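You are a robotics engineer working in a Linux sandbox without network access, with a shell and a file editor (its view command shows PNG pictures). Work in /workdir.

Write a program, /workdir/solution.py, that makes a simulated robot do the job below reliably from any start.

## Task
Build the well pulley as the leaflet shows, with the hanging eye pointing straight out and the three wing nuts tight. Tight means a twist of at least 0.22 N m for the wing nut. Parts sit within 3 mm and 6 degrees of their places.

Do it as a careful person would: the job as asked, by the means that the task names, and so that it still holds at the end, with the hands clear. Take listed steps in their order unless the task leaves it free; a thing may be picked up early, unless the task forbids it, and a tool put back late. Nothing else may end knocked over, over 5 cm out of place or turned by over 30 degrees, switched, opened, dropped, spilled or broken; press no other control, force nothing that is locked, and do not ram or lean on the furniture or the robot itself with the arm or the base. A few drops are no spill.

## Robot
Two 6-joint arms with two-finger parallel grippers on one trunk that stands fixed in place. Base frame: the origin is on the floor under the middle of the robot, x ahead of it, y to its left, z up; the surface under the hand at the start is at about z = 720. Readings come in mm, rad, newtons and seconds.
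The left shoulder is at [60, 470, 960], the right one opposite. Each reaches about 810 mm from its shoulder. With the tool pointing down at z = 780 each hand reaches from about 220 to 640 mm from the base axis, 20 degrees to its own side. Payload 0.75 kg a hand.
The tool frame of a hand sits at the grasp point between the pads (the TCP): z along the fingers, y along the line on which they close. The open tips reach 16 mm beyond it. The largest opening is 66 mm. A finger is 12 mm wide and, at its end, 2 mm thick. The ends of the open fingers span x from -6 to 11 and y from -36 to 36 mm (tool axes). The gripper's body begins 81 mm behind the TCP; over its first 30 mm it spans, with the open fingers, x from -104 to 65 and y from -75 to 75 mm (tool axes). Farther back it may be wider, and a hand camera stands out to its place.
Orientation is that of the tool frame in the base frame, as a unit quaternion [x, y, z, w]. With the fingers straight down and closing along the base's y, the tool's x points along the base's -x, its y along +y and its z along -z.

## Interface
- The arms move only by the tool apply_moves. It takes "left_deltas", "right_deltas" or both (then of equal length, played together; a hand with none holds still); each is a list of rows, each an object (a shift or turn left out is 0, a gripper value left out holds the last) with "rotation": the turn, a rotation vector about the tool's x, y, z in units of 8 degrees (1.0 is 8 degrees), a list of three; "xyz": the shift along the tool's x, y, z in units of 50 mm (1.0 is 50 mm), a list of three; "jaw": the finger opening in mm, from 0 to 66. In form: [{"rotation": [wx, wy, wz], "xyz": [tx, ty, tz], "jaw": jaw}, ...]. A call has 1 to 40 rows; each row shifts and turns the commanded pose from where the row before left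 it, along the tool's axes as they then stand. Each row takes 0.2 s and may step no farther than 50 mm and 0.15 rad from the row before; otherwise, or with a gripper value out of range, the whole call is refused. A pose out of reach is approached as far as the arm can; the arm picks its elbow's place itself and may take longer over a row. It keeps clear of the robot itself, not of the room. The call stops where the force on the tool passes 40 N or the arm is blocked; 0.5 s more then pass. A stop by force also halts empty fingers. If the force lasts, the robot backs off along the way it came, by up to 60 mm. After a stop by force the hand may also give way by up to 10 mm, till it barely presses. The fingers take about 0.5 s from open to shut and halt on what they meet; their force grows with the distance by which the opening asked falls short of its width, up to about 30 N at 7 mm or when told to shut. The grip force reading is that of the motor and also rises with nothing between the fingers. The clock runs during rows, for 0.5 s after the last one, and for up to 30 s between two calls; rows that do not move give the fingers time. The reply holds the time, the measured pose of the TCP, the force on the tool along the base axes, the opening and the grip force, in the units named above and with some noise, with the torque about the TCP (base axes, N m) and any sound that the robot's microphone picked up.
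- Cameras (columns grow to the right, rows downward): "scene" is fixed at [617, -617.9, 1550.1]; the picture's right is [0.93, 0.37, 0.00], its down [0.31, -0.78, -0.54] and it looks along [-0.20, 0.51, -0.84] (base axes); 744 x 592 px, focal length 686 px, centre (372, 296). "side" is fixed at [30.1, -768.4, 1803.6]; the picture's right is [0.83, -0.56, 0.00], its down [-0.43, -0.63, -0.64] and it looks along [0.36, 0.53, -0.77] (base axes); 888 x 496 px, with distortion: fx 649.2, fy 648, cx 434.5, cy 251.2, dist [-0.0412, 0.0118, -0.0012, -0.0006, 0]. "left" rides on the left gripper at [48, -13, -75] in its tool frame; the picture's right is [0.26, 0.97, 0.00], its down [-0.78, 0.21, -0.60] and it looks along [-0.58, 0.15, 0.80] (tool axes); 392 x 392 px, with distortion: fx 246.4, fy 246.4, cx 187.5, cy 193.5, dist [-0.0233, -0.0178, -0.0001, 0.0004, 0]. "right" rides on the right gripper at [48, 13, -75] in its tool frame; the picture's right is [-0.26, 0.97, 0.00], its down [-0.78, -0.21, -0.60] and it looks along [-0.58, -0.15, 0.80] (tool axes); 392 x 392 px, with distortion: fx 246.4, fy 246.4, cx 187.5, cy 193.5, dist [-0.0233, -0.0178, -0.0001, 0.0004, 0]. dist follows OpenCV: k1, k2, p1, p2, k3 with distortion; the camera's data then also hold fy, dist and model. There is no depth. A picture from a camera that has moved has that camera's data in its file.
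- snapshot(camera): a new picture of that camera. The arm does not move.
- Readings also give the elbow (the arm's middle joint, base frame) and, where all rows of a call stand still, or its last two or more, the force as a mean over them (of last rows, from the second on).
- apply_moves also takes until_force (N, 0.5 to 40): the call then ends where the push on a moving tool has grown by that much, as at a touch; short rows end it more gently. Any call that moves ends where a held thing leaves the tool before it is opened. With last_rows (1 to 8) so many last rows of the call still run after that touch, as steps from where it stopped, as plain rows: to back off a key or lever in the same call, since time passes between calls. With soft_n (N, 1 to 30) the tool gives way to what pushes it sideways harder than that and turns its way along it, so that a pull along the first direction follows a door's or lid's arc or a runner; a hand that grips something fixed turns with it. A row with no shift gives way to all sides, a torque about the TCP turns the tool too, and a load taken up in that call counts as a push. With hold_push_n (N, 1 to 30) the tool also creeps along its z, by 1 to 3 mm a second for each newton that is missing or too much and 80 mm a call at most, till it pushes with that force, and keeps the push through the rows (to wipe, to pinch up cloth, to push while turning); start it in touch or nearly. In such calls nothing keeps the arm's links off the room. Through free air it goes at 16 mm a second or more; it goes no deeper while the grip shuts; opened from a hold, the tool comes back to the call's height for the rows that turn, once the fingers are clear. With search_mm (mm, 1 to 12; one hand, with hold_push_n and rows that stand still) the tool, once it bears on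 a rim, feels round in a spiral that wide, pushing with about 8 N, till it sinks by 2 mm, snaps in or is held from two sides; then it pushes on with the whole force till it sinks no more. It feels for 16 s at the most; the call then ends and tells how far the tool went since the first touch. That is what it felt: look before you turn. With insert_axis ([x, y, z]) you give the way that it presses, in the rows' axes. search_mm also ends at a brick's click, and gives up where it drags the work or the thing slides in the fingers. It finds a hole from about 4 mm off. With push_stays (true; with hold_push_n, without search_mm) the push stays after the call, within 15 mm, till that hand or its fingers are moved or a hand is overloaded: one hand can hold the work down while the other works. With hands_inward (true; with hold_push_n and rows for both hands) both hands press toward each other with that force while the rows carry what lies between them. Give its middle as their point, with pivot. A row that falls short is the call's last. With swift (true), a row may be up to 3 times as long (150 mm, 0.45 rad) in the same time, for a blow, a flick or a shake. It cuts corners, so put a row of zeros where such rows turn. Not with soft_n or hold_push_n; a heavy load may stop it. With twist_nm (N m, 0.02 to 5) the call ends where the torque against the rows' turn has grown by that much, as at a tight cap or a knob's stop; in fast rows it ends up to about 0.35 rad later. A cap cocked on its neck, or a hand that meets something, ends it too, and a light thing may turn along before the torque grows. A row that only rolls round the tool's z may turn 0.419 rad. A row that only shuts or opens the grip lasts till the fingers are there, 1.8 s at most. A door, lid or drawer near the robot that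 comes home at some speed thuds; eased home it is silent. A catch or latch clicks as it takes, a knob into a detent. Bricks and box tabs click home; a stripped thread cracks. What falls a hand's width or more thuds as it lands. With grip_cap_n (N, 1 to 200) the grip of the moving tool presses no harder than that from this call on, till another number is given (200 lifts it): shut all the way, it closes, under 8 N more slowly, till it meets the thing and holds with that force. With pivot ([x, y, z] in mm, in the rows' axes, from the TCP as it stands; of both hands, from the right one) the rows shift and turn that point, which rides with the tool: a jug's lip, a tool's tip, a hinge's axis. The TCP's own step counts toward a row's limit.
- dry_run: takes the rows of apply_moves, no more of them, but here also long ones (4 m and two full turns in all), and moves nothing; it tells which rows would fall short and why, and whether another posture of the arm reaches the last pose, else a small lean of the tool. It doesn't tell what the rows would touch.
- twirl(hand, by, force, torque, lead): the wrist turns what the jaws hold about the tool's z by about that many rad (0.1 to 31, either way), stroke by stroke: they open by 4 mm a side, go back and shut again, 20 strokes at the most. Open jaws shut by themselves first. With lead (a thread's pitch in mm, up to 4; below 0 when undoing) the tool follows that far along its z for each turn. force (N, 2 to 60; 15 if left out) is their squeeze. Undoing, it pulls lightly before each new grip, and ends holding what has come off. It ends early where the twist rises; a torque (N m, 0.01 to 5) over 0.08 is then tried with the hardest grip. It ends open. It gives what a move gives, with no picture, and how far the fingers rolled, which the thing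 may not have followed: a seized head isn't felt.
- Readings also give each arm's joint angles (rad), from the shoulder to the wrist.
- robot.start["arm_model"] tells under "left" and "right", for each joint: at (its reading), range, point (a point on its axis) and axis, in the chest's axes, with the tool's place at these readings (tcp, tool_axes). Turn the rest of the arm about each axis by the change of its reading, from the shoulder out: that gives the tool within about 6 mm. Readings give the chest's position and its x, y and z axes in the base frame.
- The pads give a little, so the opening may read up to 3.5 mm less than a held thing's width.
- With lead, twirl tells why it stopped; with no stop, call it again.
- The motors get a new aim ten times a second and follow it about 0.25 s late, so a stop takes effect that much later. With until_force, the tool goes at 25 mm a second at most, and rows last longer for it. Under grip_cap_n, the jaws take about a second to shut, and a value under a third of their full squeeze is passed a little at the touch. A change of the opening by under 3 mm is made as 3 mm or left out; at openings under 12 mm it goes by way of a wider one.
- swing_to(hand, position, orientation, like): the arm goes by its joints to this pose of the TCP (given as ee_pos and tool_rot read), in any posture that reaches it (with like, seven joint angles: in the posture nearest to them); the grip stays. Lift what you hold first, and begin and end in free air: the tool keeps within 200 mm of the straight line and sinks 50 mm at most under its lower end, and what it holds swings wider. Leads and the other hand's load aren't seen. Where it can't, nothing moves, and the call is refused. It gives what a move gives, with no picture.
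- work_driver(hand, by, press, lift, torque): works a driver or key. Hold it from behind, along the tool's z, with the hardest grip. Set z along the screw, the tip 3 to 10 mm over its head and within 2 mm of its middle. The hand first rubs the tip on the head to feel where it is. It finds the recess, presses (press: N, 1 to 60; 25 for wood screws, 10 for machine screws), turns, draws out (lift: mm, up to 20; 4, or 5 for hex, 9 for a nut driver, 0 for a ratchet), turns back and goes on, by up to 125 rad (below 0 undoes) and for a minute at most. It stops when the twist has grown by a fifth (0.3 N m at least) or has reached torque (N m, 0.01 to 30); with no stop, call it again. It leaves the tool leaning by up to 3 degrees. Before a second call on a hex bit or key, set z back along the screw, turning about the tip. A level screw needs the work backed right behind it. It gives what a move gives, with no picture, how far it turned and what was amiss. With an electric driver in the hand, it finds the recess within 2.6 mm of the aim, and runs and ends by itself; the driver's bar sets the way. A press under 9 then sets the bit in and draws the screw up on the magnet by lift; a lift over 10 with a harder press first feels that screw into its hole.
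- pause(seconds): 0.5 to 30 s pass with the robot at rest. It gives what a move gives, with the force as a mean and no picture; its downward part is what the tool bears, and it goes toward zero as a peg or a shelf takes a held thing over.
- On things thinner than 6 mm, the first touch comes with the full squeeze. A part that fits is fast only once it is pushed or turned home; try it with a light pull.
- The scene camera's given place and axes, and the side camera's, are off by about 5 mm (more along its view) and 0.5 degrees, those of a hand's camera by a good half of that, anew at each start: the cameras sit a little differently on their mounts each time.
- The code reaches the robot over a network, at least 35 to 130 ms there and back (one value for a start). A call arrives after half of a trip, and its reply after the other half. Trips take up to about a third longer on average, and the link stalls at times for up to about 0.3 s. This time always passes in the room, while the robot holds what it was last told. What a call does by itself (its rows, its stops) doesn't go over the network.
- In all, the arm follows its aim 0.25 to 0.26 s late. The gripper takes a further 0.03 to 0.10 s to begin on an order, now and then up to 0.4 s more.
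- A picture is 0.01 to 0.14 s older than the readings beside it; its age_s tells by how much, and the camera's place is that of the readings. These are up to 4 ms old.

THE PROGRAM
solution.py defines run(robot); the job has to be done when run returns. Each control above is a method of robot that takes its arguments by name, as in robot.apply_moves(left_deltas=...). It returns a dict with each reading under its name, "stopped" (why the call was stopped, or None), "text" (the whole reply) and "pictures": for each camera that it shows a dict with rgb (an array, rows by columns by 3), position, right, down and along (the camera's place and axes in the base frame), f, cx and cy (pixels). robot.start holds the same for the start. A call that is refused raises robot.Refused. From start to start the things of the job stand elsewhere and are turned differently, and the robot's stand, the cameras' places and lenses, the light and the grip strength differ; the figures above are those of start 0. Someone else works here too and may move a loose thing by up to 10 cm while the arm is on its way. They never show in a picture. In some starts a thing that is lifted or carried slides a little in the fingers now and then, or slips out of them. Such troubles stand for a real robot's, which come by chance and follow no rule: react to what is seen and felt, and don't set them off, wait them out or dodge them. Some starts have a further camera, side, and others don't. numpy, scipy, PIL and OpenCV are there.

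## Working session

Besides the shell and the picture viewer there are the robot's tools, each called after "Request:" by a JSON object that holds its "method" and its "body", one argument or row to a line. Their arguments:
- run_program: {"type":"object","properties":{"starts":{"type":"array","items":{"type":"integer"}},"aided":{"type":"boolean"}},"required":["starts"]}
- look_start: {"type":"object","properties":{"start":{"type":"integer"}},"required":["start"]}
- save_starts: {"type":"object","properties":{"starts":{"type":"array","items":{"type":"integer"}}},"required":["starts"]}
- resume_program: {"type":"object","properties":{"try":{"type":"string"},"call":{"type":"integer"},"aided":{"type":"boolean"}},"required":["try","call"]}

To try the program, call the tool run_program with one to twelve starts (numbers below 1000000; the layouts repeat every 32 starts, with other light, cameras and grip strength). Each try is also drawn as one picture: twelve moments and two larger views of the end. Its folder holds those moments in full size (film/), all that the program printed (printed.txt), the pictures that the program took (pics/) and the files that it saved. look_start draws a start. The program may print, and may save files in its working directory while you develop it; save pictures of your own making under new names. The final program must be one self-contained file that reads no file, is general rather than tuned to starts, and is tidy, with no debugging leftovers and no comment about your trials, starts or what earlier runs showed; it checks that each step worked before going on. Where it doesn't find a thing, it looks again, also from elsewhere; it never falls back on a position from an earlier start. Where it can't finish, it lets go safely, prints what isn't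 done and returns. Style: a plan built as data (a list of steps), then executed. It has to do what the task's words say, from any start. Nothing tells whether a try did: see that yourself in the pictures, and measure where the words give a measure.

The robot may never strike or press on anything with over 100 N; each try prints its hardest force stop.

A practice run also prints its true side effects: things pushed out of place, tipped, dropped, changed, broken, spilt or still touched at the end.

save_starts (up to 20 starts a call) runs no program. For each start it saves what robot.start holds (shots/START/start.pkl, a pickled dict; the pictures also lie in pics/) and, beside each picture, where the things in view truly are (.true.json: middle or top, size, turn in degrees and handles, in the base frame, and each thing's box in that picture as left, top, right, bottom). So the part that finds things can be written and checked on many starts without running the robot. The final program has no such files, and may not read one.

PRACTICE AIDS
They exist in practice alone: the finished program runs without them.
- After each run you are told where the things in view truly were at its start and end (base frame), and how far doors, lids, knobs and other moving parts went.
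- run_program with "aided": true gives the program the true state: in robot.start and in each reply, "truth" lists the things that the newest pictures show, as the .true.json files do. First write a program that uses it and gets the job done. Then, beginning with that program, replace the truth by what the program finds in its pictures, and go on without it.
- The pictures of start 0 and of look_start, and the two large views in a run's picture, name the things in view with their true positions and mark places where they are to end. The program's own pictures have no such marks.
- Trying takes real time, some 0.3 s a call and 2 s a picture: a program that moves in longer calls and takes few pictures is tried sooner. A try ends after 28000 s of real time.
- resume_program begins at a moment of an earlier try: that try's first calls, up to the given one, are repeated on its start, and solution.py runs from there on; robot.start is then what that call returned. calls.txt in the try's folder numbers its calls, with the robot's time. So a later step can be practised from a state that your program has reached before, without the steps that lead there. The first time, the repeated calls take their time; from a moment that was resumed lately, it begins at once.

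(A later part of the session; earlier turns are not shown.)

```bash
cd /workdir; cat src/p9b_screwing.py src/p9c_plan.py; cat dev/harness.py; cat exp/full.py
```

```text
# ----------------------------------------------------------------------------------------------------- screwing

THREAD = 1.25 / (2 * np.pi)     # mm for each rad
STROKE_END, LAG = 1.95, 0.78    # the wrist's roll at the end of a stroke, and how far the wings then trail the fingers
SPANNER, CLEAR = 23, 54         # openings at which the fingers drive the wings, and pass round them
TIGHT, ENOUGH = 0.44, 0.35      # N m as read, which is the 0.22 asked for, the wrist's friction and a margin


class Builder(Stacker):
    """Runs the wing nuts down and tightens them."""

    def __init__(self, robot):
        super().__init__(robot)
        self.twists = {}

    def roll(self, hand, to, jaw, pace=0.4, **options):
        """Sets the fingers and rolls the wrist alone. False if the roll is stopped."""
        rows, aim = [{"jaw": float(jaw)}], hand.aim
        for angle in np.linspace(aim[5], to, int(abs(to - aim[5]) / pace) + 2)[1:]:
            rows += hand.rows_for([np.r_[aim[:5], angle]])
        hand.way[5] = np.sign(to - aim[5])
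        try:
            self.send(hand, rows[:40], **options)
        except Trouble:
            return False
        return True

    def watch_nut(self, hand, seat, moved=1.0):
        nut = self.seated[seat]
        self.tracker.doubt(nut, (0.05, 0.05, 0.1, 0.001, 0.001, 0.15))
        if self.refit([self.view(hand)], self.base, np.outer((0.5 * moved, 2 * moved), SHOVE)) < 0.33:
            raise Trouble("the pulley is not where it was seen")

    def run_down(self, hand, seat):
        """Drives a nut round with the fingers beside its wings, half a turn a stroke, till it meets the strap."""
        nut, point, stops = self.seated[seat], Z * 12, 0

        def tool(yaw, roll):
            return upright_tool(hand, self.stud(seat, np.clip(nut.pose.p[2] + 14, 58, 64)), yaw, point, roll)

        self.reach_for(hand, nut, lambda: tool(self.where(nut).yaw, -1.2), CLEAR, 18)
        for _ in range(22):
            # The joints would creep on toward aims that still lead them.
            if hand.way[:3].any():
                self.relax(hand, 0)
            near = nut.pose.p[2] < seat.height + 1.7
            wings = hand.q[5] - wrap(self.where(nut).yaw - hand.tool.yaw, np.pi)
            free = self.roll(hand, STROKE_END, SPANNER, 0.12 if near else 0.4, twist_nm=0.1)
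            stops = 0 if free else stops + 1
            turned = max(hand.q[5] - LAG - wings, 0)
            nut.pose = nut.pose.turned(rot(-Z * turned)).shifted(-Z * THREAD * turned)
            spare = self.base.pose.into(hand.tool.out(Z * 16))[2] - CLEAR / 2 * np.sin(hand.tool.tilt) - seat.height
            if spare < 2:
                self.rise(hand, 3.5 - spare)
                self.relax(hand, 0)
            self.roll(hand, STROKE_END - np.pi - LAG if free else hand.q[5] - LAG, CLEAR)
            self.watch_nut(hand, seat, 1 if free else 6)
            if stops and nut.pose.p[2] < seat.height + 2 * min(stops, 2):
                return self.rise(hand, 25)
            if stops == 3:
                break
            self.settle(hand, tool(hand.tool.yaw if free else self.where(nut).yaw, hand.q[5] if free else -1.2), point, (1.3, 2), 3)
        raise Trouble("the nut does not run down")

    def wrench(self, hand, seat):
        """Grips a nut by its hub, presses the pulley on the mat, and turns against the wings. Returns the twist."""
        nut = self.seated[seat]

        def tool():
            halfway = upright_tool(hand, self.stud(seat, seat.height + 9.3), self.where(nut).yaw - 0.65, PAD, 0)
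            return halfway.turned(rot(Z * 0.35), self.stud(seat))

        def strain(goal):
            """Adds a step toward a pose to what the arm strives for already."""
            aim = np.clip(hand.aim + hand.solve(goal) - hand.solve(hand.tool), hand.LOW - 0.04, hand.HIGH + 0.025)
            self.send(hand, hand.rows_for([aim]) + [{}] * 2)

        def slipping():
            """Where the twist rises no more, the pulley is turning on the mat."""
            return len(twists) > 8 and 0.33 < np.mean(twists[-3:]) < np.mean(twists[-8:-5])

        self.reach_for(hand, nut, tool, 27, 16)
        self.set_jaw(hand, 0)
        if not 12 < hand.width < 22:
            raise Trouble(f"the fingers shut to {hand.width} mm on the nut's hub")
        start, twists = hand.tool, [0.0, 0.0]
        for _ in range(11):
            strain(hand.tool.shifted(-Z * 3))
            if hand.force[2] > 17 or hand.tool.p[2] < start.p[2] - 2.5:
                break
        while len(twists) < 42 and np.mean(twists[-2:]) < TIGHT and not slipping():
            goal = hand.tool.turned(rot(-Z * (0.06 if twists[-1] < 0.3 else 0.04)), self.stud(seat))
            if not hand.reaches(hand.solve(goal)):
                break
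            strain(goal.shifted(-Z * 1.5 * (hand.force[2] < 10)))
            twists.append(-hand.torque @ hand.tool.axis)
        nut.pose = nut.pose.turned(rot(Z * min(rotvec(hand.tool.R @ start.R.T)[2] + 0.35, 0)))
        self.relax(hand, 0)
        self.set_jaw(hand, 30)
        self.rise(hand, 40)
        self.watch_nut(hand, seat, 6)
        return np.convolve(twists, (0.5, 0.5)).max()

    def tighten(self, seat):
        hand, nut = self.nearer_hand(self.stud(seat)), self.seated[seat]
        self.run_down(hand, seat)
        self.twists[seat] = self.wrench(hand, seat)
        if self.twists[seat] < ENOUGH:
            raise Trouble(f"the nut took only {self.twists[seat]:.2f} N m")
        if not any(self.measure(seat, each) and nut.pose.p[2] < seat.height + 3 for each in (hand, None)):
            raise Trouble("the nut is not seen down on the strap")

    def check_pulley(self):
        """Looks at the whole pulley and measures each part against its seat."""
        self.look_at([self.stud(seat, 25) for seat in NUTS], 170)
        for seat, thing in self.seated.items():
            turned = max(thing.pose.tilt, abs(thing.pose.yaw) * (seat is EYE))
            if norm(thing.pose.p - seat.pose().p) > 3 or turned > 6 * DEG:
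                raise Trouble(f"the {seat.kind} is {norm(thing.pose.p - seat.pose().p):.1f} mm and {turned / DEG:.0f} degrees off")

    def withdraw(self):
        for hand in self.hands.values():
            self.park(hand)


# ------------------------------------------------------------------------------------------------------ the plan

@dataclass(frozen=True)
class Step:
    """One step of the job: its aim, and the builder's methods that reach and check it, with their arguments."""
    aim: str
    methods: tuple
    arguments: tuple = ()

    def do(self, builder):
        for method in self.methods:
            getattr(builder, method)(*self.arguments)


PLAN = [
    Step("find the kit", ("survey",)),
    Step("lay the studded strap on the mat", ("lay_out",)),
    Step("put a washer on the middle stud", ("fit",), (LOW_WASHER,)),
    Step("put the bush on the middle stud", ("fit",), (BUSH,)),
    Step("put the wheel on the bush", ("fit",), (WHEEL,)),
    Step("put the second washer on the middle stud", ("fit",), (HIGH_WASHER,)),
    Step("put the sleeve on one end stud", ("fit",), (SLEEVE,)),
    Step("put the eye on the other end stud", ("fit",), (EYE,)),
    Step("put the drilled strap on the studs", ("fit",), (TOP_STRAP,)),
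    Step("bring the drilled strap right down", ("bed_strap",)),
    Step("point the eye straight out", ("aim_eye",)),
    Step("tighten a wing nut over the eye", ("fit", "tighten"), (NUTS[0],)),
    Step("tighten a wing nut over the wheel", ("fit", "tighten"), (NUTS[1],)),
    Step("tighten a wing nut over the sleeve", ("fit", "tighten"), (NUTS[2],)),
    Step("check the pulley", ("check_pulley",)),
]
TRIES = 7


def succeeds(*actions):
    """Runs some actions; says what went wrong, if anything did."""
    try:
        for action in actions:
            action()
    except Exception as trouble:
        print(f"  {trouble}")
        return False
    return True


def carry_out(step, builder):
    for attempt in range(TRIES):
        if succeeds(*[builder.look_again] * (attempt > 0), lambda: step.do(builder)):
            return True
        if not any(succeeds(builder.recover) for _ in range(3)):
            succeeds(builder.give_up_holds)
    return False


def run(robot):
    builder = Builder(robot)
    left = list(PLAN)
    while left and carry_out(left[0], builder):
        print(f"Done: {left.pop(0).aim}.")
    any(succeeds(builder.withdraw) for _ in range(3))
    if left:
        print("Not done: " + "; ".join(step.aim for step in left) + ".")
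# development harness: imported by the throw-away solution.py
import pickle,os,time,sys,io
import core
from core import *
np.set_printoptions(precision=1,suppress=True,linewidth=200)
KIND={'rubber work mat':('mat',2),'small parts board':('parts board',12),'wheel board':('wheel board',9),'studded strap':('studded strap',28),'drilled strap':('drilled strap',2),'nylon washer':('washer',2),'brass bush':('bush',13),'spacer sleeve':('sleeve',18),'pulley wheel':('wheel',13),'hanging eye':('eye',0),'wing nut':('nut',10),'leaflet':('leaflet',0)}
class Spy:
    """counts calls and logs replies"""
    def __init__(s,robot,n=0):
        s.r=robot;s.start=robot.start;s.Refused=robot.Refused;s.n=n;s.log=[]
    def __getattr__(s,k):
        f=getattr(s.r,k)
        def g(**kw):
            r=f(**kw);s.n+=1
            s.log.append((s.n,k,kw,{a:b for a,b in r.items() if a not in('pictures','text')}))
            if any(w in r['text'] for w in('heard','sound','microphone')) and LOG: log('   SOUND',s.n,r['text'][-120:].replace('\n',' '))
            if 'truth' in r: s.truth=r['truth']
            return r
        return g
class P(pickle.Pickler):
    def persistent_id(s,o):
        for k,v in SHAPES.items():
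            if o is v: return k
        if isinstance(o,Spy): return '@robot'
class U(pickle.Unpickler):
    robot=None
    def persistent_load(s,k): return s.robot if k=='@robot' else SHAPES[k]
def save(rig,name,*extra):
    with open(f'cp_{name}.pkl','wb') as f: P(f).dump((rig.robot.n,rig,extra))
    print('checkpoint',name,'call',rig.robot.n)
def load(path,robot=None):
    u=U(open(path,'rb'));u.robot=Spy(robot) if robot else None
    n,rig,extra=u.load()
    if robot: rig.robot.n=n
    return (rig,*extra)
def truth_things(robot):
    seen={}
    return [t for t in robot.start['truth'] if t['name'] in KIND]
def from_truth(robot,cls=None):
    robot=Spy(robot);T=truth_things(robot)
    rig=(cls or Rig)(robot,[KIND[t['name']][0] for t in T])
    for th,t in zip(rig.tracker.things,T):
        if t['tilt']>1: continue
        p=vec(*t['centre']);p[2]=t['foot_top_z'][0] if t['tilt']==0 else p[2]-KIND[t['name']][1]
        if th.kind=='leaflet': p=p-rot(Z*t['yaw']*DEG)@Y*96.5
        rig.tracker.put(th,flat(p,t['yaw']*DEG),(1,1,.1,.001,.001,.01) if t['tilt']==0 else (1,1,1,.02,.02,.02))
    return rig
def kind(rig,k): return [t for t in rig.tracker.things if t.kind==k]
def overlay(v,pairs,z=2,roi=None,mask=False):
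    im=cv2.resize(v.rgb,None,fx=z,fy=z,interpolation=cv2.INTER_CUBIC)
    if mask: im[cv2.resize(v.free,im.shape[1::-1],interpolation=0)==0,2]=120
    for i,(sh,p) in enumerate(pairs):
        e=edges_in(v,sh,p,[x for j,x in enumerate(pairs) if j!=i])
        for x,y in np.rint((e.pixels+.5)*z-.5).astype(int):
            if x>=0 and y>=0: im[y:y+1,x:x+2]=(0,255,0)
    if roi is not None:
        c,h=roi;u=np.clip(np.rint(v.pixels(np.array(c,float))*z).astype(int),h,np.array(im.shape[1::-1])-h);im=im[u[1]-h:u[1]+h,u[0]-h:u[0]+h]
    return im
def tile(ims,n,f='/workdir/tmp/a.png'):
    h=max(i.shape[0] for i in ims);w=max(i.shape[1] for i in ims)
    W=np.zeros((h*((len(ims)+n-1)//n),w*n,3),np.uint8)
    for i,im in enumerate(ims): W[i//n*h:i//n*h+im.shape[0],i%n*w:i%n*w+im.shape[1]]=im
    cv2.imwrite(f,W[...,::-1])
SHOTS=[]
def shot(rig,hand,things=None,fit=True):
    v=rig.look(hand,things) if fit else rig.view(hand)
    pairs=[(t.kind,rig.where(t)) for t in rig.tracker.known()]
    v._ridges=None;del v.colour
    SHOTS.append((v,pairs,hand.tool))
    return v
def dump(rig):
    pickle.dump((SHOTS,rig.robot.log),open('shots.pkl','wb'))
def tr(rig,name): return [(t['centre'],t['yaw'],t['tilt']) for t in rig.robot.truth if name in t['name']]
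def joint_move(rig,hand,goal,**kw):
    q=hand.solve(goal);assert hand.reaches(q),q
    n=np.abs((q-hand.q)*vec(550,550,400,200,200,150)).max()/28
    rig.follow(hand,[hand.q+(q-hand.q)*s for s in eased(n)],**kw)

import copy,builtins,traceback
LOG=None
def log(*a):
    LOG.write(' '.join(str(x) for x in a).replace('np.float64','')+'\n');LOG.flush()
def near_truth(rig,thing):
    T=[t for t in getattr(rig.robot,'truth',None) or [] if KIND.get(t['name'],[0])[0]==thing.kind]
    if not T or thing.pose is None: return ''
    c=rig.where(thing).out(thing.shape.centre);t=min(T,key=lambda t:norm(vec(*t['centre'])-c))
    return 'TRUE%s y%.0f t%s'%(np.array(t['centre']).astype(int),t['yaw'],t['tilt'])
def desc(rig,t):
    if t.pose is None: return t.kind+' None'
    p=rig.where(t);return '%s %s y%.0f t%.0f s%.2f %s'%(t.kind,p.out(t.shape.centre).round().astype(int),p.yaw/DEG,p.tilt/DEG,t.support,near_truth(rig,t))
def rel(rig,t,seat):
    p=rig.base.pose.inv()@rig.where(t);return '%s y%.0f t%.1f s%.2f'%(p.p-X*seat.along,p.yaw/DEG,p.tilt/DEG,t.support)
class Dev(Builder):
    def L(s,*a): log('[%d|%d]'%(s.robot.n,len(SHOTS)),*a)
    def view(s,hand):
        v=Builder.view(s,hand);w=copy.copy(v);w._ridges=w.colour=w.rgb=w.free=None
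        SHOTS.append([w,[(t.kind,s.where(t)) for t in s.tracker.known()],hand.tool,s.robot.n]);s.last_view=v;return v
    def reshot(s,hand):
        SHOTS[-1][0].pose=s.last_view.pose;SHOTS[-1][1:3]=[(t.kind,s.where(t)) for t in s.tracker.known()],hand.tool
    def look(s,hand,things=None):
        v=Builder.look(s,hand,things);s.reshot(hand);return v
    def refit(s,views,thing,*a):
        r=Builder.refit(s,views,thing,*a)
        if views and views[-1] is s.last_view: s.tracker.aim(s.last_view);s.reshot(s.hands[s.last_view.name])
        if r<.45 and thing.holder is None: s.L('  refit',thing.kind,'s%.2f'%r)
        return r
    def check_hold(s,hand,thing):
        p=thing.pose
        try: return Builder.check_hold(s,hand,thing)
        finally:
            if thing.holder is hand:
                c=thing.shape.centre;d=norm(p.out(c)-thing.pose.out(c));a=between(p.axis,thing.pose.axis)/DEG
                if d>1.5 or a>4 or thing.support<.55: s.L('  hold moved %.1f mm %.0f deg s%.2f w%.1f'%(d,a,thing.support,hand.width))
    def survey(s):
        Builder.survey(s)
        for t in s.tracker.things[4:]: s.L('  ',desc(s,t))
    def inspect(s,thing):
        r=Builder.inspect(s,thing);s.L(' inspect',desc(s,thing));return r
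    def look_over(s,*a):
        s.L(' look_over');return Builder.look_over(s,*a)
    def raster(s,n):
        s.L(' raster',n);return Builder.raster(s,n)
    def plan(s,thing,goals,limit=12.):
        t0=time.process_time();p=Builder.plan(s,thing,goals,limit)
        s.L(' plan',len(goals.costs),'%.1fs'%(time.process_time()-t0),p and '%s cost %.2f w%d tilt %.0f rise %.1f'%(p.hand.name,p.cost,p.grip.width,between((thing.pose@p.like@p.grip.tool).axis,-Z)/DEG,p.rise));return p
    def take(s,thing,plan,*a):
        Builder.take(s,thing,plan,*a);s.L(' took w%.1f'%plan.hand.width,desc(s,thing))
    def let_go(s,hand,thing):
        s.L(' let go',desc(s,thing),'F%.0f handtilt %.0f'%(hand.force[2],between(hand.tool.axis,-Z)/DEG));Builder.let_go(s,hand,thing)
    def put_on(s,hand,thing,seat):
        s.putting=thing,seat
        try: Builder.put_on(s,hand,thing,seat)
        finally: s.putting=None
    putting=None
    def lower(s,hand,*a):
        r=Builder.lower(s,hand,*a)
        if s.putting: s.L('  lowered left %.1f F%.0f'%(r,hand.force[2]),rel(s,*s.putting))
        elif r>1.5: s.L('  lowered left %.1f F%.0f'%(r,hand.force[2]))
        return r
    def measure(s,seat,hand=None):
        r=Builder.measure(s,seat,hand);t=s.seated[seat];s.L(' measure',bool(hand),rel(s,t,seat),near_truth(s,t));s.reshot(hand or s.right);return r
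    def press_home(s,seat): s.L(' PRESS');Builder.press_home(s,seat)
    def roll(s,hand,to,jaw,*a,**k):
        r=Builder.roll(s,hand,to,jaw,*a,**k)
        if jaw==SPANNER or not r: s.rolled='q5 %.2f T%.2f w%.1f %s'%(hand.q[5],-hand.torque@hand.tool.axis,hand.width,s.reply['stopped'] or '')
        if not r: s.L('  roll',jaw,s.rolled)
        return r
    rolled=''
    def watch_nut(s,hand,seat,*a):
        try: Builder.watch_nut(s,hand,seat,*a)
        finally: t=s.seated[seat];s.L('  nut',rel(s,t,seat),near_truth(s,t),s.rolled[:22],'base y%.0f'%(s.base.pose.yaw/DEG));s.rolled=''
    def wrench(s,hand,seat):
        n=len(s.robot.log)
        try: return Builder.wrench(s,hand,seat)
        finally:
            h=hand.name;R=[r for _,k,_,r in s.robot.log[n:] if k=='apply_moves' and r[h+'_finger_force']>5]
            s.L('  wrench tilt %.0f'%(between(hand.tool.axis,-Z)/DEG),' '.join('%.0f/%.2f/%.0f/%.0f'%(r[h+'_joint angles'][-1]/DEG,-vec(*r[h+'_wrist_torque'])@hand.read(r).axis,r[h+'_ft_force'][2],r[h+'_grip_width']) for r in R))
    def rearrange(s,thing,seat,lying):
        s.L(' rearrange',lying);return Builder.rearrange(s,thing,seat,lying)
    def recover(s):
        s.L(' recover');Builder.recover(s)
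def dev_run(robot,plan=None,cls=None,rig=None):
    """the program's own run, with a logging builder"""
    global LOG
    LOG=open('log.txt','w');spy=rig.robot if rig else Spy(robot);made=[];troubles=[]
    def make(r):
        made.append(rig or (cls or Dev)(r));return made[0]
    def say(t):
        made[0].L(('TROUBLE'+t if t[0]==' ' else t),'t%.0f cpu%.0f'%(made[0].reply.get('time',0),time.process_time()))
        if sys.exc_info()[0] not in (None,Trouble): log(traceback.format_exc());troubles.append(traceback.format_exc()[-300:])
        if t[0]==' ': troubles.append('%d:%s'%(spy.n,t.strip()[:70]))
        if t[:3]=='Not': troubles.append(t[:60])
    core.Builder,core.print=make,say
    if plan: core.PLAN=plan
    try: core.run(spy)
    except Exception:
        log(traceback.format_exc());troubles.append(traceback.format_exc()[-500:])
    finally:
        dump(made[0]);print('calls',spy.n,'cpu %.0f'%time.process_time(),troubles[:12],{s.along:round(float(t),2) for s,t in made[0].twists.items()})
def truth_now(rig,*names):
    return [(t['name'].split()[-1],t['centre'],t['yaw'],t['tilt']) for t in rig.robot.truth if any(n in t['name'] for n in names)]
def run(robot): dev_run(robot)
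```

```bash
cd /workdir; cat src/p6_finding.py; cat dev/rv.py dev/q25.py dev/sub.py; head -c 1500 shots/0/pics/000_scene.true.json
```

```text
# ------------------------------------------------------------------------------------------------------- finding

@dataclass(frozen=True)
class Looks:
    """A part's material, and how it comes to rest: turns about its x and y and the period of its yaw, in degrees."""
    tint: str
    rests: tuple


LOOKS = {
    "studded strap": Looks("pale", ((0, 0, 180),)),
    "drilled strap": Looks("pale", ((0, 0, 180),)),
    "wheel": Looks("red", ((0, 0, 90), (12, 0, 360))),
    "eye": Looks("black", ((0, 5, 360), (0, 19, 360), (90, -15, 360))),
    "washer": Looks("pale", ((0, 0, 1),)),
    "bush": Looks("brass", ((0, 0, 1), (90, 0, 180))),
    "sleeve": Looks("black", ((0, 0, 1), (90, 0, 180))),
    "nut": Looks("grey", ((0, 0, 180), (85, 0, 360), (117, 0, 360), (170, 0, 360))),
}
GROUNDS = {"mat": "rubber", "parts board": "wood", "wheel board": "wood"}
# The red wheels on the leaflet: across it, up along it, half width and half height.
PRINTED_WHEELS = [(152, 239, 28, 18), (-152, 120, 33, 19), (-59, 133, 25, 18), (43, 130, 24, 18), (146, 125, 23, 13),
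                  (-112, 52, 34, 24), (87, 76, 26, 10), (87, 28, 26, 10)]


def turns(vectors):
    """The rotation matrices of many rotation vectors."""
    angles = norm(vectors, axis=1)[:, None, None]
    K = cross(np.eye(3), unit(vectors)[:, None])
    return np.eye(3) + np.sin(angles) * K + (1 - np.cos(angles)) * K @ K


def spread_directions(count):
    heights = 1 - (2 * np.arange(count) + 1) / count
    return np.array([level(2.39996 * i) * np.sqrt(1 - h * h) + Z * h for i, h in enumerate(heights)])


def climb(judge, pose, centre, steps, rounds=7):
    """Improves a pose by trying ever smaller changes to it; judge scores a stack of poses."""
    random = np.random.default_rng(0)
    for shrink in 0.75 ** np.arange(rounds):
        twists = random.normal(size=(120, 6)) * vec(*steps) * shrink
        R = turns(twists[:, 3:]) @ pose.R
        scores = judge(Pose(pose.out(centre) + twists[:, :3] - R @ centre, R))
        twist = twists[np.argsort(scores)[-10:]].mean(0)
        pose = pose.turned(rot(twist[3:]), pose.out(centre)).shifted(twist[:3])
    return pose


class Overhead(View):
    """A view as if its camera had looked straight down. Its layers hold the evidence for edges and materials."""

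    HEIGHT = TABLE + 10

    def __init__(self, view, cell, corner, size):
        eye = view.pose.p
        rise = eye[2] - self.HEIGHT
        xs, ys = (corner[i] + cell * np.arange(size[i]) for i in (0, 1))
        ground = np.dstack([*np.meshgrid(xs, ys[::-1]), np.full(size[::-1], self.HEIGHT)])
        super().__init__(view.name, {
            "rgb": sample(view.rgb, view.pixels(ground)), "position": eye, "right": X, "down": -Y, "along": -Z,
            "f": rise / cell, "cx": (eye[0] - xs[0]) / cell + 0.5, "cy": (ys[-1] - eye[1]) / cell + 0.5}, None, None)
        slant = norm(ground - eye, axis=2) / rise
        self.free &= view.shows(ground) & (slant < 1.9)
        self.weight = cv2.erode(self.free, np.ones((3, 3))) * np.minimum(1, 1.6 / slant ** 2)
        self.tints = {material: self.tint(material) for material in TINTS}
        clutter = cv2.blur(self.ridges().mean(0), (15, 15))
        coded = np.clip(self.colour * 80 + 40, 0, 255).astype(np.uint8)
        stands_out = ramp(norm(coded - cv2.medianBlur(coded, int(30 / cell) * 2 + 1).astype(np.float32), axis=2), 6, 14)
        materials = [tint * (1 if material == "pale" else stands_out) - 0.6 for material, tint in self.tints.items()]
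        self.layers = np.rint(100 * self.weight * np.array([*(self.ridges() - 0.15 - clutter), *materials])).astype(np.int8)
        self._ridges = self.colour = None

    def cover(self, shape, pose):
        """Takes away the evidence that a known thing accounts for."""
        covered = np.zeros_like(self.free)
        for solid in shape.solids:
            corners = pose.out(solid)
            corners[:, 2] = np.minimum(corners[:, 2], self.pose.p[2] - 20)
            cv2.fillConvexPoly(covered, cv2.convexHull(np.rint(self.pixels(corners)).astype(np.int32)), 1)
        covered = cv2.dilate(covered, np.ones((3, 3))) > 0
        self.layers[:, covered] = -12 * self.weight[covered]
        for tint in self.tints.values():
            tint[covered] = 0

    def mute(self, shape, pose):
        """Takes away the edges of the mat or a board."""
        corners, muted = np.rint(self.pixels(pose.out(shape.solids[0]))).astype(np.int32), np.zeros_like(self.free)
        cv2.polylines(muted, [cv2.convexHull(corners), cv2.convexHull(corners[1::2].copy())], True, 1, 3)
        self.layers[:BINS, muted > 0] = np.minimum(self.layers[:BINS, muted > 0], 0)

    def pixels(self, points):
        offsets = points - self.pose.p
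        return offsets[..., :2] * (self.f * (-1, 1)) / offsets[..., 2:] + self.middle


class Sketch:
    """A part's outline from all sides, as a fixed number of points, and some points inside it."""

    SIDES = spread_directions(400)
    POINTS = 56

    def __init__(self, kind):
        self.shape, self.looks = SHAPES[kind], LOOKS[kind]
        self.outlines = np.full((len(self.SIDES), 2, self.POINTS, 3), np.nan)
        inside = np.random.default_rng(0).uniform(self.shape.corners.min(0), self.shape.corners.max(0), (4000, 3))
        self.core = inside[(self.shape.distance(inside) < -1.2) & (norm(inside[:, :2], axis=1) > 6)][:20]
        self.rests = [rot(Z * yaw) @ rot(Y * pitch * DEG) @ rot(X * tilt * DEG) for tilt, pitch, period in self.looks.rests
                      for yaw in np.arange(0, period * DEG, 4 / self.shape.radius)]
        leans = [rot(vec(x, y, 0) * DEG) for x in (-18, 0, 18) for y in (-18, 0, 18)] if self.shape.radius < 50 else [np.eye(3)]
        self.leanings = [rest @ lean for rest in self.rests for lean in leans]

    def resting(self, turns, levels):
        """The poses, with the centre over the origin, in which the part's lowest point has these heights."""
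        R = np.array(turns)
        lowest = (R[:, 2] @ (self.shape.corners - self.shape.centre).T).min(1)
        return Pose(np.vstack([np.outer(TABLE + height - lowest, Z) - R @ self.shape.centre for height in levels]),
                    np.tile(R, (len(levels), 1, 1)))

    def _outlines_from(self, sides):
        for side in np.unique(sides[np.isnan(self.outlines[sides, 0, 0, 0])]):
            points, tangents, outward, lengths = self.shape.outline(self.shape.centre + 300 * self.SIDES[side])
            shares = np.cumsum(lengths * norm(cross(tangents, self.SIDES[side]), axis=1) * (1 + outward.any(1)))
            picked = np.searchsorted(shares, (np.arange(self.POINTS) + 0.5) / self.POINTS * shares[-1])
            self.outlines[side] = points[picked], points[picked] + tangents[picked]
        return self.outlines[sides]

    def cells(self, overhead, poses):
        """The layer, row and column at which each point of the sketch lies, for a stack of poses."""
        sights = overhead.pose.p - poses.p - poses.R @ self.shape.centre
        outlines = self._outlines_from((np.einsum("kj,kji->ki", sights, poses.R) @ self.SIDES.T).argmax(1))
        onward = poses.R.transpose(0, 2, 1)
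        pixels, ahead = (overhead.pixels(outlines[:, i] @ onward + poses.p[:, None]) for i in (0, 1))
        along = ahead - pixels
        bins = np.rint(np.arctan2(along[..., 0], -along[..., 1]) * BINS / np.pi).astype(int) % BINS
        pixels = np.rint(np.hstack([pixels, overhead.pixels(self.core @ onward + poses.p[:, None])])).astype(int)
        tint = np.full((len(bins), len(self.core)), BINS + list(TINTS).index(self.looks.tint))
        return np.hstack([bins, tint]), pixels[..., 1], pixels[..., 0]


SKETCHES = {kind: Sketch(kind) for kind in LOOKS}


@dataclass
class Sighting:
    """A pose at which pictures seem to show a part, and how clearly they do."""
    pose: Pose
    merit: float


class Search:
    """A search of some views over a rectangle of the table, from corner low to corner high."""

    TILE = 32

    def __init__(self, views, low, high, cell, margin=130):
        self.cell, self.low = cell, vec(*low[:2])
        self.tiles = np.ceil((vec(*high[:2]) - self.low) / cell / self.TILE).astype(int)
        self.margin = int(margin / cell)
        self.size = self.tiles * self.TILE + 2 * self.margin
        self.overheads = [Overhead(view, cell, self.low - self.margin * cell, self.size) for view in views]
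        self.taken = []

    def cover(self, shape, pose):
        self.taken.append((shape, pose))
        for overhead in self.overheads:
            overhead.cover(shape, pose)

    def ground(self, column, row):
        return np.r_[self.low + self.cell * (vec(column, self.size[1] - 1 - row) - self.margin), 0]

    def find_ground(self, kind, low_y, high_y):
        """The likeliest pose of the mat or a board between two values of y, and how well the pictures bear it out."""
        tint, size = GROUNDS[kind], np.ptp(SHAPES[kind].corners, axis=0)[:2]
        weights = sum(overhead.weight for overhead in self.overheads)
        gap = cv2.getStructuringElement(cv2.MORPH_ELLIPSE, (int(30 / self.cell) * 2 + 1,) * 2)
        shares = sum(overhead.weight * (cv2.morphologyEx(overhead.tints[tint], cv2.MORPH_CLOSE, gap) - 0.5)
                     for overhead in self.overheads) / (weights + 0.3)
        steps = np.arange(-int(norm(size) / 2 / self.cell) - 8, int(norm(size) / 2 / self.cell) + 9) * self.cell
        offsets = np.dstack(np.meshgrid(steps, -steps))
        ys = self.ground(0, 0)[1] - self.cell * np.arange(self.size[1])[:, None]
        found = []
        for yaw in np.arange(-135, -44, 3) * DEG:
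            beyond = (np.abs(offsets @ rot(Z * yaw)[:2, :2]) - size / 2).max(2)
            kernel = np.where(np.abs(beyond) < 20, -np.sign(beyond), 0.2 * (beyond < 0))
            scores = cv2.filter2D(shares, -1, kernel / np.abs(kernel).sum(), borderType=cv2.BORDER_CONSTANT)
            scores *= (ys > low_y) & (ys < high_y)
            row, column = np.unravel_index(scores.argmax(), scores.shape)
            found.append(Sighting(flat(self.ground(column, row) + Z * TABLE, yaw), 2 * scores[row, column]))
        return max(found, key=lambda sighting: sighting.merit)

    def _lookup(self, sketch, poses):
        """The summed evidence for each of a stack of poses, and the number of pictures that show it."""
        evidence, witnesses = np.zeros((2, len(poses.p)))
        for overhead in self.overheads:
            layers, rows, columns = sketch.cells(overhead, poses)
            rows, columns = np.clip(rows, 0, self.size[1] - 1), np.clip(columns, 0, self.size[0] - 1)
            evidence += overhead.layers[layers, rows, columns].mean(1) / 100
            witnesses += overhead.weight[rows, columns].mean(1)
        return evidence, witnesses

    def _sweep(self, sketch, poses):
        """For each tile the best of some poses, at the best place in it, with its evidence."""
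        half, found = self.TILE // 2, []
        witnesses = cv2.blur(sum(overhead.weight for overhead in self.overheads), (int(sketch.shape.radius / self.cell),) * 2)
        for i, j in np.ndindex(*self.tiles):
            column, row = self.margin + vec(i, j).astype(int) * self.TILE + half
            placed = poses.shifted(self.ground(column, row))
            scores = np.zeros((len(poses.p), self.TILE, self.TILE), np.int32)
            for overhead in self.overheads:
                if overhead.weight[row - half:row + half, column - half:column + half].mean() > 0.1:
                    windows = np.lib.stride_tricks.sliding_window_view(overhead.layers, (self.TILE,) * 2, (1, 2))
                    layers, rows, columns = sketch.cells(overhead, placed)
                    rows, columns = (np.clip(index - half, 0, limit - 1)
                                     for index, limit in zip((rows, columns), windows.shape[1:]))
                    for point in range(0, layers.shape[1], 8):
                        some = np.s_[:, point:point + 8]
                        scores += windows[layers[some], rows[some], columns[some]].sum(1, dtype=np.int16)
            scores = scores / (1 + witnesses[row - half:row + half, column - half:column + half])
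            for top, left in ((0, 0), (0, half), (half, 0), (half, half)):
                quarter = scores[:, top:top + half, left:left + half]
                k, r, c = np.unravel_index(quarter.argmax(), quarter.shape)
                found.append((quarter[k, r, c], placed[k].shifted(vec(left + c - half, half - top - r, 0) * self.cell)))
        return [pose for _, pose in sorted(found, key=lambda each: -each[0])]

    def refine(self, kind, pose):
        sketch = SKETCHES[kind]
        steps = vec(1.2, 1.2, 1.8, *[2 / sketch.shape.radius] * 3) * max(self.cell, 1)
        pose = climb(lambda poses: self._lookup(sketch, poses)[0], pose, sketch.shape.centre, steps)
        # A straight edge or a plain patch bears out a shifted pose as well; a part doesn't.
        shifted = pose.shifted(np.array([Z * 0] + [level(a) * 0.35 * sketch.shape.radius for a in np.arange(24) * 15 * DEG]))
        evidence, witnesses = self._lookup(sketch, Pose(shifted.p, np.tile(pose.R, (25, 1, 1))))
        return Sighting(pose, (evidence[0] - 0.6 * max(evidence[1:].max(), 0)) / (witnesses[0] + 1))

    def sightings(self, kind, count, levels, leaning=False):
        """The likeliest poses of a kind of part with its lowest point about so high over the table, best first."""
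        sketch, found = SKETCHES[kind], []
        for pose in self._sweep(sketch, sketch.resting(sketch.leanings if leaning else sketch.rests, levels))[:6 * count]:
            if len(found) < count and not overlaps(kind, pose, self.taken + [(sketch.shape, each.pose) for each in found]):
                found.append(self.refine(kind, pose))
        return sorted(found, key=lambda sighting: -sighting.merit)


def overlaps(kind, pose, pairs):
    """Whether a part at a pose would take up the place of one of some (shape, pose) pairs."""
    own, core = SHAPES[kind], pose.out(SKETCHES[kind].core)
    return any((shape.distance(where.into(core)) < 1.5).mean() > 0.3
               or shape is own and norm((where.out(own.centre) - pose.out(own.centre))[:2]) < 0.6 * min(own.radius, 25)
               for shape, where in pairs)


def find_leaflet(views):
    """The pose of the leaflet, from the red wheels printed on it, and how well the pictures bear it out."""
    rings = [(u + scale * a * np.cos(turn), w + scale * b * np.sin(turn), sign) for scale, sign in ((0.65, 1), (1.7, -1))
             for u, w, a, b in PRINTED_WHEELS for turn in np.arange(6) * np.pi / 3]
    across, up, signs = np.array(rings).T
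    points = np.outer(across, X) + np.outer(up, vec(0, np.sin(30 * DEG), np.cos(30 * DEG)))
    reds = [cv2.GaussianBlur(view.tint("red") * view.free, (0, 0), 2) for view in views]

    def judge(poses):
        placed = points @ poses.R.transpose(0, 2, 1) + poses.p[:, None]
        return sum(sample(red, view.pixels(placed)) @ signs for view, red in zip(views, reds)) * 2 / len(points)

    poses = stack([flat((x, y, TABLE), yaw * DEG) for x in range(480, 760, 10) for y in range(-230, 260, 12)
                   for yaw in range(-110, -60, 10)])
    pose = climb(judge, poses[judge(poses).argmax()], Z * 0, (8, 8, 0, 0, 0, 0.07), 10)
    return Sighting(pose, judge(pose[None])[0])
import sys;sys.path[:0]=['/workdir/tmp','/workdir/dev']
from harness import *
import glob
def rundir(n,s): return '/workdir/runs/%03d_start%d'%(n,s)
def shots(d):
    S,log=pickle.load(open(d+'/shots.pkl','rb'));F=sorted((f for f in glob.glob(d+'/pics/*.png') if '/000_' not in f),key=lambda f:int(f.split('/')[-1].split('_')[0]))
    for s,f in zip(S[len(S)-len(F):] if len(F)<len(S) else S,F[-len(S):]): s.append(f)
    return S,log
def picture(d,S):
    v=S[0];v.rgb=cv2.imread(S[4])[...,::-1].copy();v.free=np.ones(v.rgb.shape[:2],np.uint8);return v
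def crop(d,S,z=2,half=None,kind=None,pairs=True,pt=vec(2,0,20)):
    v=picture(d,S);c=S[2].out(pt)
    if kind: c=min((p.out(SHAPES[k].centre) for k,p in S[1] if k==kind),key=lambda p:norm(v.pixels(p)-190)+1000*(v.pose.into(p)[2]<0))
    return overlay(v,[(SHAPES[k],p) for k,p in S[1]] if pairs else [],z,(c,half) if half else None)
def show(items,z=2,n=4,half=None,**k):
    "items: (run, start, [shot numbers as in the log]) ..."
    ims=[]
    for r,s,idx in items:
        d=rundir(r,s);S=shots(d)[0]
        ims+=[crop(d,S[i-1],z,half,**k) for i in idx]
    tile(ims,n)
def calls(r,s,a,b,h='right'):
    for n,k,kw,x in shots(rundir(r,s))[1]:
        if a<=n<=b and k=='apply_moves':
            m=[key for key in kw if 'deltas' in key][0];h=m.split('_')[0]
            print(n,h[0],len(kw[m]),x[h+'_ee_pos'],'F',x[h+'_ft_force'],'w',x[h+'_grip_width'],np.round(x[h+'_joint angles'],2)[[0,1,3,4,5,6]].tolist(),(x['stopped'] or '')[:50])
def aims(r,s,a,b,h='right'):
    "commanded joints against measured ones, call by call"
    st=pickle.load(open(glob.glob(f'/workdir/shots/{s%32}/start.pkl')[0],'rb'));arm=Arm(st,h);cmd=None
    for n,k,kw,x in shots(rundir(r,s))[1]:
        if cmd is None: cmd=arm.read(st)
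        if k!='apply_moves' or h+'_deltas' not in kw: continue
        path=[]
        for row in kw[h+'_deltas']:
            cmd=cmd@Pose(vec(*row.get('xyz',(0,0,0)))*50,rot(vec(*row.get('rotation',(0,0,0)))*8*DEG));path.append(arm.inverse(cmd))
        q=arm.inverse(arm.read(x))
        if a<=n<=b:
            i=int(x['stopped'].split('row ')[1].split()[0])-1 if x['stopped'] and 'row ' in x['stopped'] else -1
            print(n,len(path),'q',(q/DEG).round(1),'aim-q',((path[i]-q)/DEG).round(1),'F',x[h+'_ft_force'],'w',x[h+'_grip_width'],(x['stopped'] or '')[11:70])
        if x['stopped']: cmd=arm.read(x)
import json
class Fake:
    Refused=RuntimeError
    def __init__(s,start): s.start=start
def start_of(d):
    if os.path.exists(d+'/start.pkl'): return pickle.load(open(d+'/start.pkl','rb'))
    return pickle.load(open('/workdir/shots/%d/start.pkl'%(int(d.split('start')[-1])%32),'rb'))
def refeed(rig,s):
    "a view rebuilt from a logged shot"
    w=s[0];pic=dict(rgb=cv2.imread(s[4])[...,::-1].copy(),position=w.pose.p,right=w.pose.R[:,0],down=w.pose.R[:,1],along=w.pose.R[:,2],f=w.f[0],fy=w.f[1],cx=w.middle[0]+.5,cy=w.middle[1]+.5,dist=w.dist)
    for n,h in rig.hands.items(): rig._note_joints(h,w.joints[n])
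    v=View(w.name,pic,w.joints,w.jaws);rig.tracker.mask_fingers(v);return v
def truths(L,upto=1e9):
    T={}
    for n,k,kw,x in L:
        if n<=upto:
            for t in x.get('truth',[]): T[t['name']]=t
    return T
def rig_at(r,st,shot,cls=None):
    "a builder whose things lie as at a logged shot"
    d=rundir(r,st);S,L=shots(d);rig=(cls or Builder)(Fake(start_of(d)));used=[]
    for k,p in S[shot-1][1]:
        t=next(t for t in rig.tracker.things if t.kind==k and t not in used);used.append(t);t.pose=p
    return rig
def rig_full(r,st,shot,cls=None,seats=()):
    "a builder as at a logged shot: arm errors fitted to the logged camera poses, parts on seats held by the base"
    d=rundir(r,st);S,L=shots(d);rig=rig_at(r,st,shot,cls);T=rig.tracker
    for t in T.things:
        if t.pose is not None: T.put(t,t.pose,(.5,.5,.2,.003,.003,.005))
    for name in rig.hands:
        mine=[s[0] for s in S[:shot] if s[0].name==name][-14:]
        for it in range(3):
            cov=T.cov.copy()
            for w in mine:
                v=copy.copy(w);tw=T.aim(v);rows=twist_about_origin(-v.pose.p)@tw
                for i in range(6):
                    T.aim(v);miss=np.r_[w.pose.p-v.pose.p,rotvec(w.pose.R@v.pose.R.T)]
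                    T._take_in(rows[i],miss[i],(1.5,.4*DEG)[i>2])
            if it<2: T.cov=cov
    for seat in seats:
        t=min((t for t in rig.all(seat.kind) if t.holder is None and t.pose is not None),key=lambda t:norm(t.pose.p-rig.stud(seat,seat.height)))
        T.put(t,rig.base.pose.inv()@t.pose,SEATED/2,rig.base);rig.seated[seat]=t
    return rig,S,L
STACK=[LOW_WASHER,BUSH,WHEEL,HIGH_WASHER,SLEEVE,EYE,TOP_STRAP]
from rv import *
rig=rig_at(24,106,202)
nut=min(rig.all('nut'),key=lambda t:norm(t.pose.p-vec(425,-442,726)))
for t in rig.tracker.known(): print(t.kind,t.pose.p,round(t.pose.yaw/DEG))
room=rig.room(nut);h=rig.right
print([p.p for s,p in room.pairs[-2:]])
poses=nut.pose@likes('nut');out=[]
for g in GRIPS['nut']:
    tools=poses@g.tool
    c=pose_costs(h,tools)
    for i in range(len(c)):
        if np.isfinite(c[i]):
            r=plan_taking(h,room,g,poses[i:i+1])
            out.append((g.width,round(between(tools[i].axis,-Z)/DEG),round(heading(tools[i].axis)/DEG),round(c[i],1),round(room.finger_gap(tools[i],*g.openings),1),round(room.gap(BODY,tools[i]),1),r and round(r.cost,1)))
for o in out: print(*o)
show([(24,106,[201,202])],2,2)
import glob
def sub(f,a,b,n=1):
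    f=glob.glob(f'/workdir/src/{f}*')[0] if '/' not in f else f
    s=open(f).read();assert s.count(a)>=1,(f,a);assert n==0 or s.count(a)==1,('many',f,a);open(f,'w').write(s.replace(a,b))
def cut(f,a,b,new):
    "replace from the start of a up to the start of b"
    f=glob.glob(f'/workdir/src/{f}*')[0] if '/' not in f else f
    s=open(f).read();i=s.index(a);j=s.index(b,i+1) if b else len(s);open(f,'w').write(s[:i]+new+s[j:])
{"time_s": 0.0, "things": [{"name": "studded strap", "centre": [557.0, -28.0, 753.0], "size": [180.0, 44.0, 55.0], "yaw": -89.0, "tilt": 0, "foot_top_z": [725.0, 780.0], "box": [450, 209, 511, 326]}, {"name": "nylon washer", "centre": [510.0, -290.0, 739.0], "size": [28.0, 28.0, 4.0], "yaw": -90.0, "tilt": 0, "foot_top_z": [737.0, 741.0], "box": [379, 402, 401, 423]}, {"name": "nylon washer", "centre": [510.0, -348.0, 739.0], "size": [28.0, 28.0, 4.0], "yaw": -90.0, "tilt": 0, "foot_top_z": [737.0, 741.0], "box": [362, 442, 384, 465]}, {"name": "brass bush", "centre": [422.0, -359.0, 742.0], "size": [16.0, 16.0, 27.0], "yaw": -79.0, "tilt": 0, "foot_top_z": [729.0, 756.0], "box": [297, 426, 311, 445]}, {"name": "pulley wheel", "centre": [525.0, 200.0, 742.0], "size": [112.0, 112.0, 26.0], "yaw": -145.0, "tilt": 0, "foot_top_z": [729.0, 755.0], "box": [469, 124, 540, 182]}, {"name": "spacer sleeve", "centre": [440.0, -259.0, 747.0], "size": [16.0, 16.0, 35.0], "yaw": -121.0, "tilt": 0, "foot_top_z": [729.0, 764.0], "box": [341, 360, 354, 383]}, {"name": "hanging eye", "centre": [580.0, -319.0, 745.0], "size": [78.0, 48.0, 35.0], "yaw": -90.0, "tilt": 5, "foot_top_z": [724.0, 766.0], "box": [413, 417, 452, 480]}, {"name": "drilled strap", "centre": [507.0, 348.0, 739.0], "size": [180.0, 44.0, 4.0], "yaw": 2.0, "tilt": 0, "foot_top_z": [737.0, 741.0],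 "box": [463, 74, 570, 114]}, {"name": "wing nut", "centre": [543.0, -230.0, 735.0], "size": [40.0, 16.0, 20.0], "yaw": 98.0, "til
```

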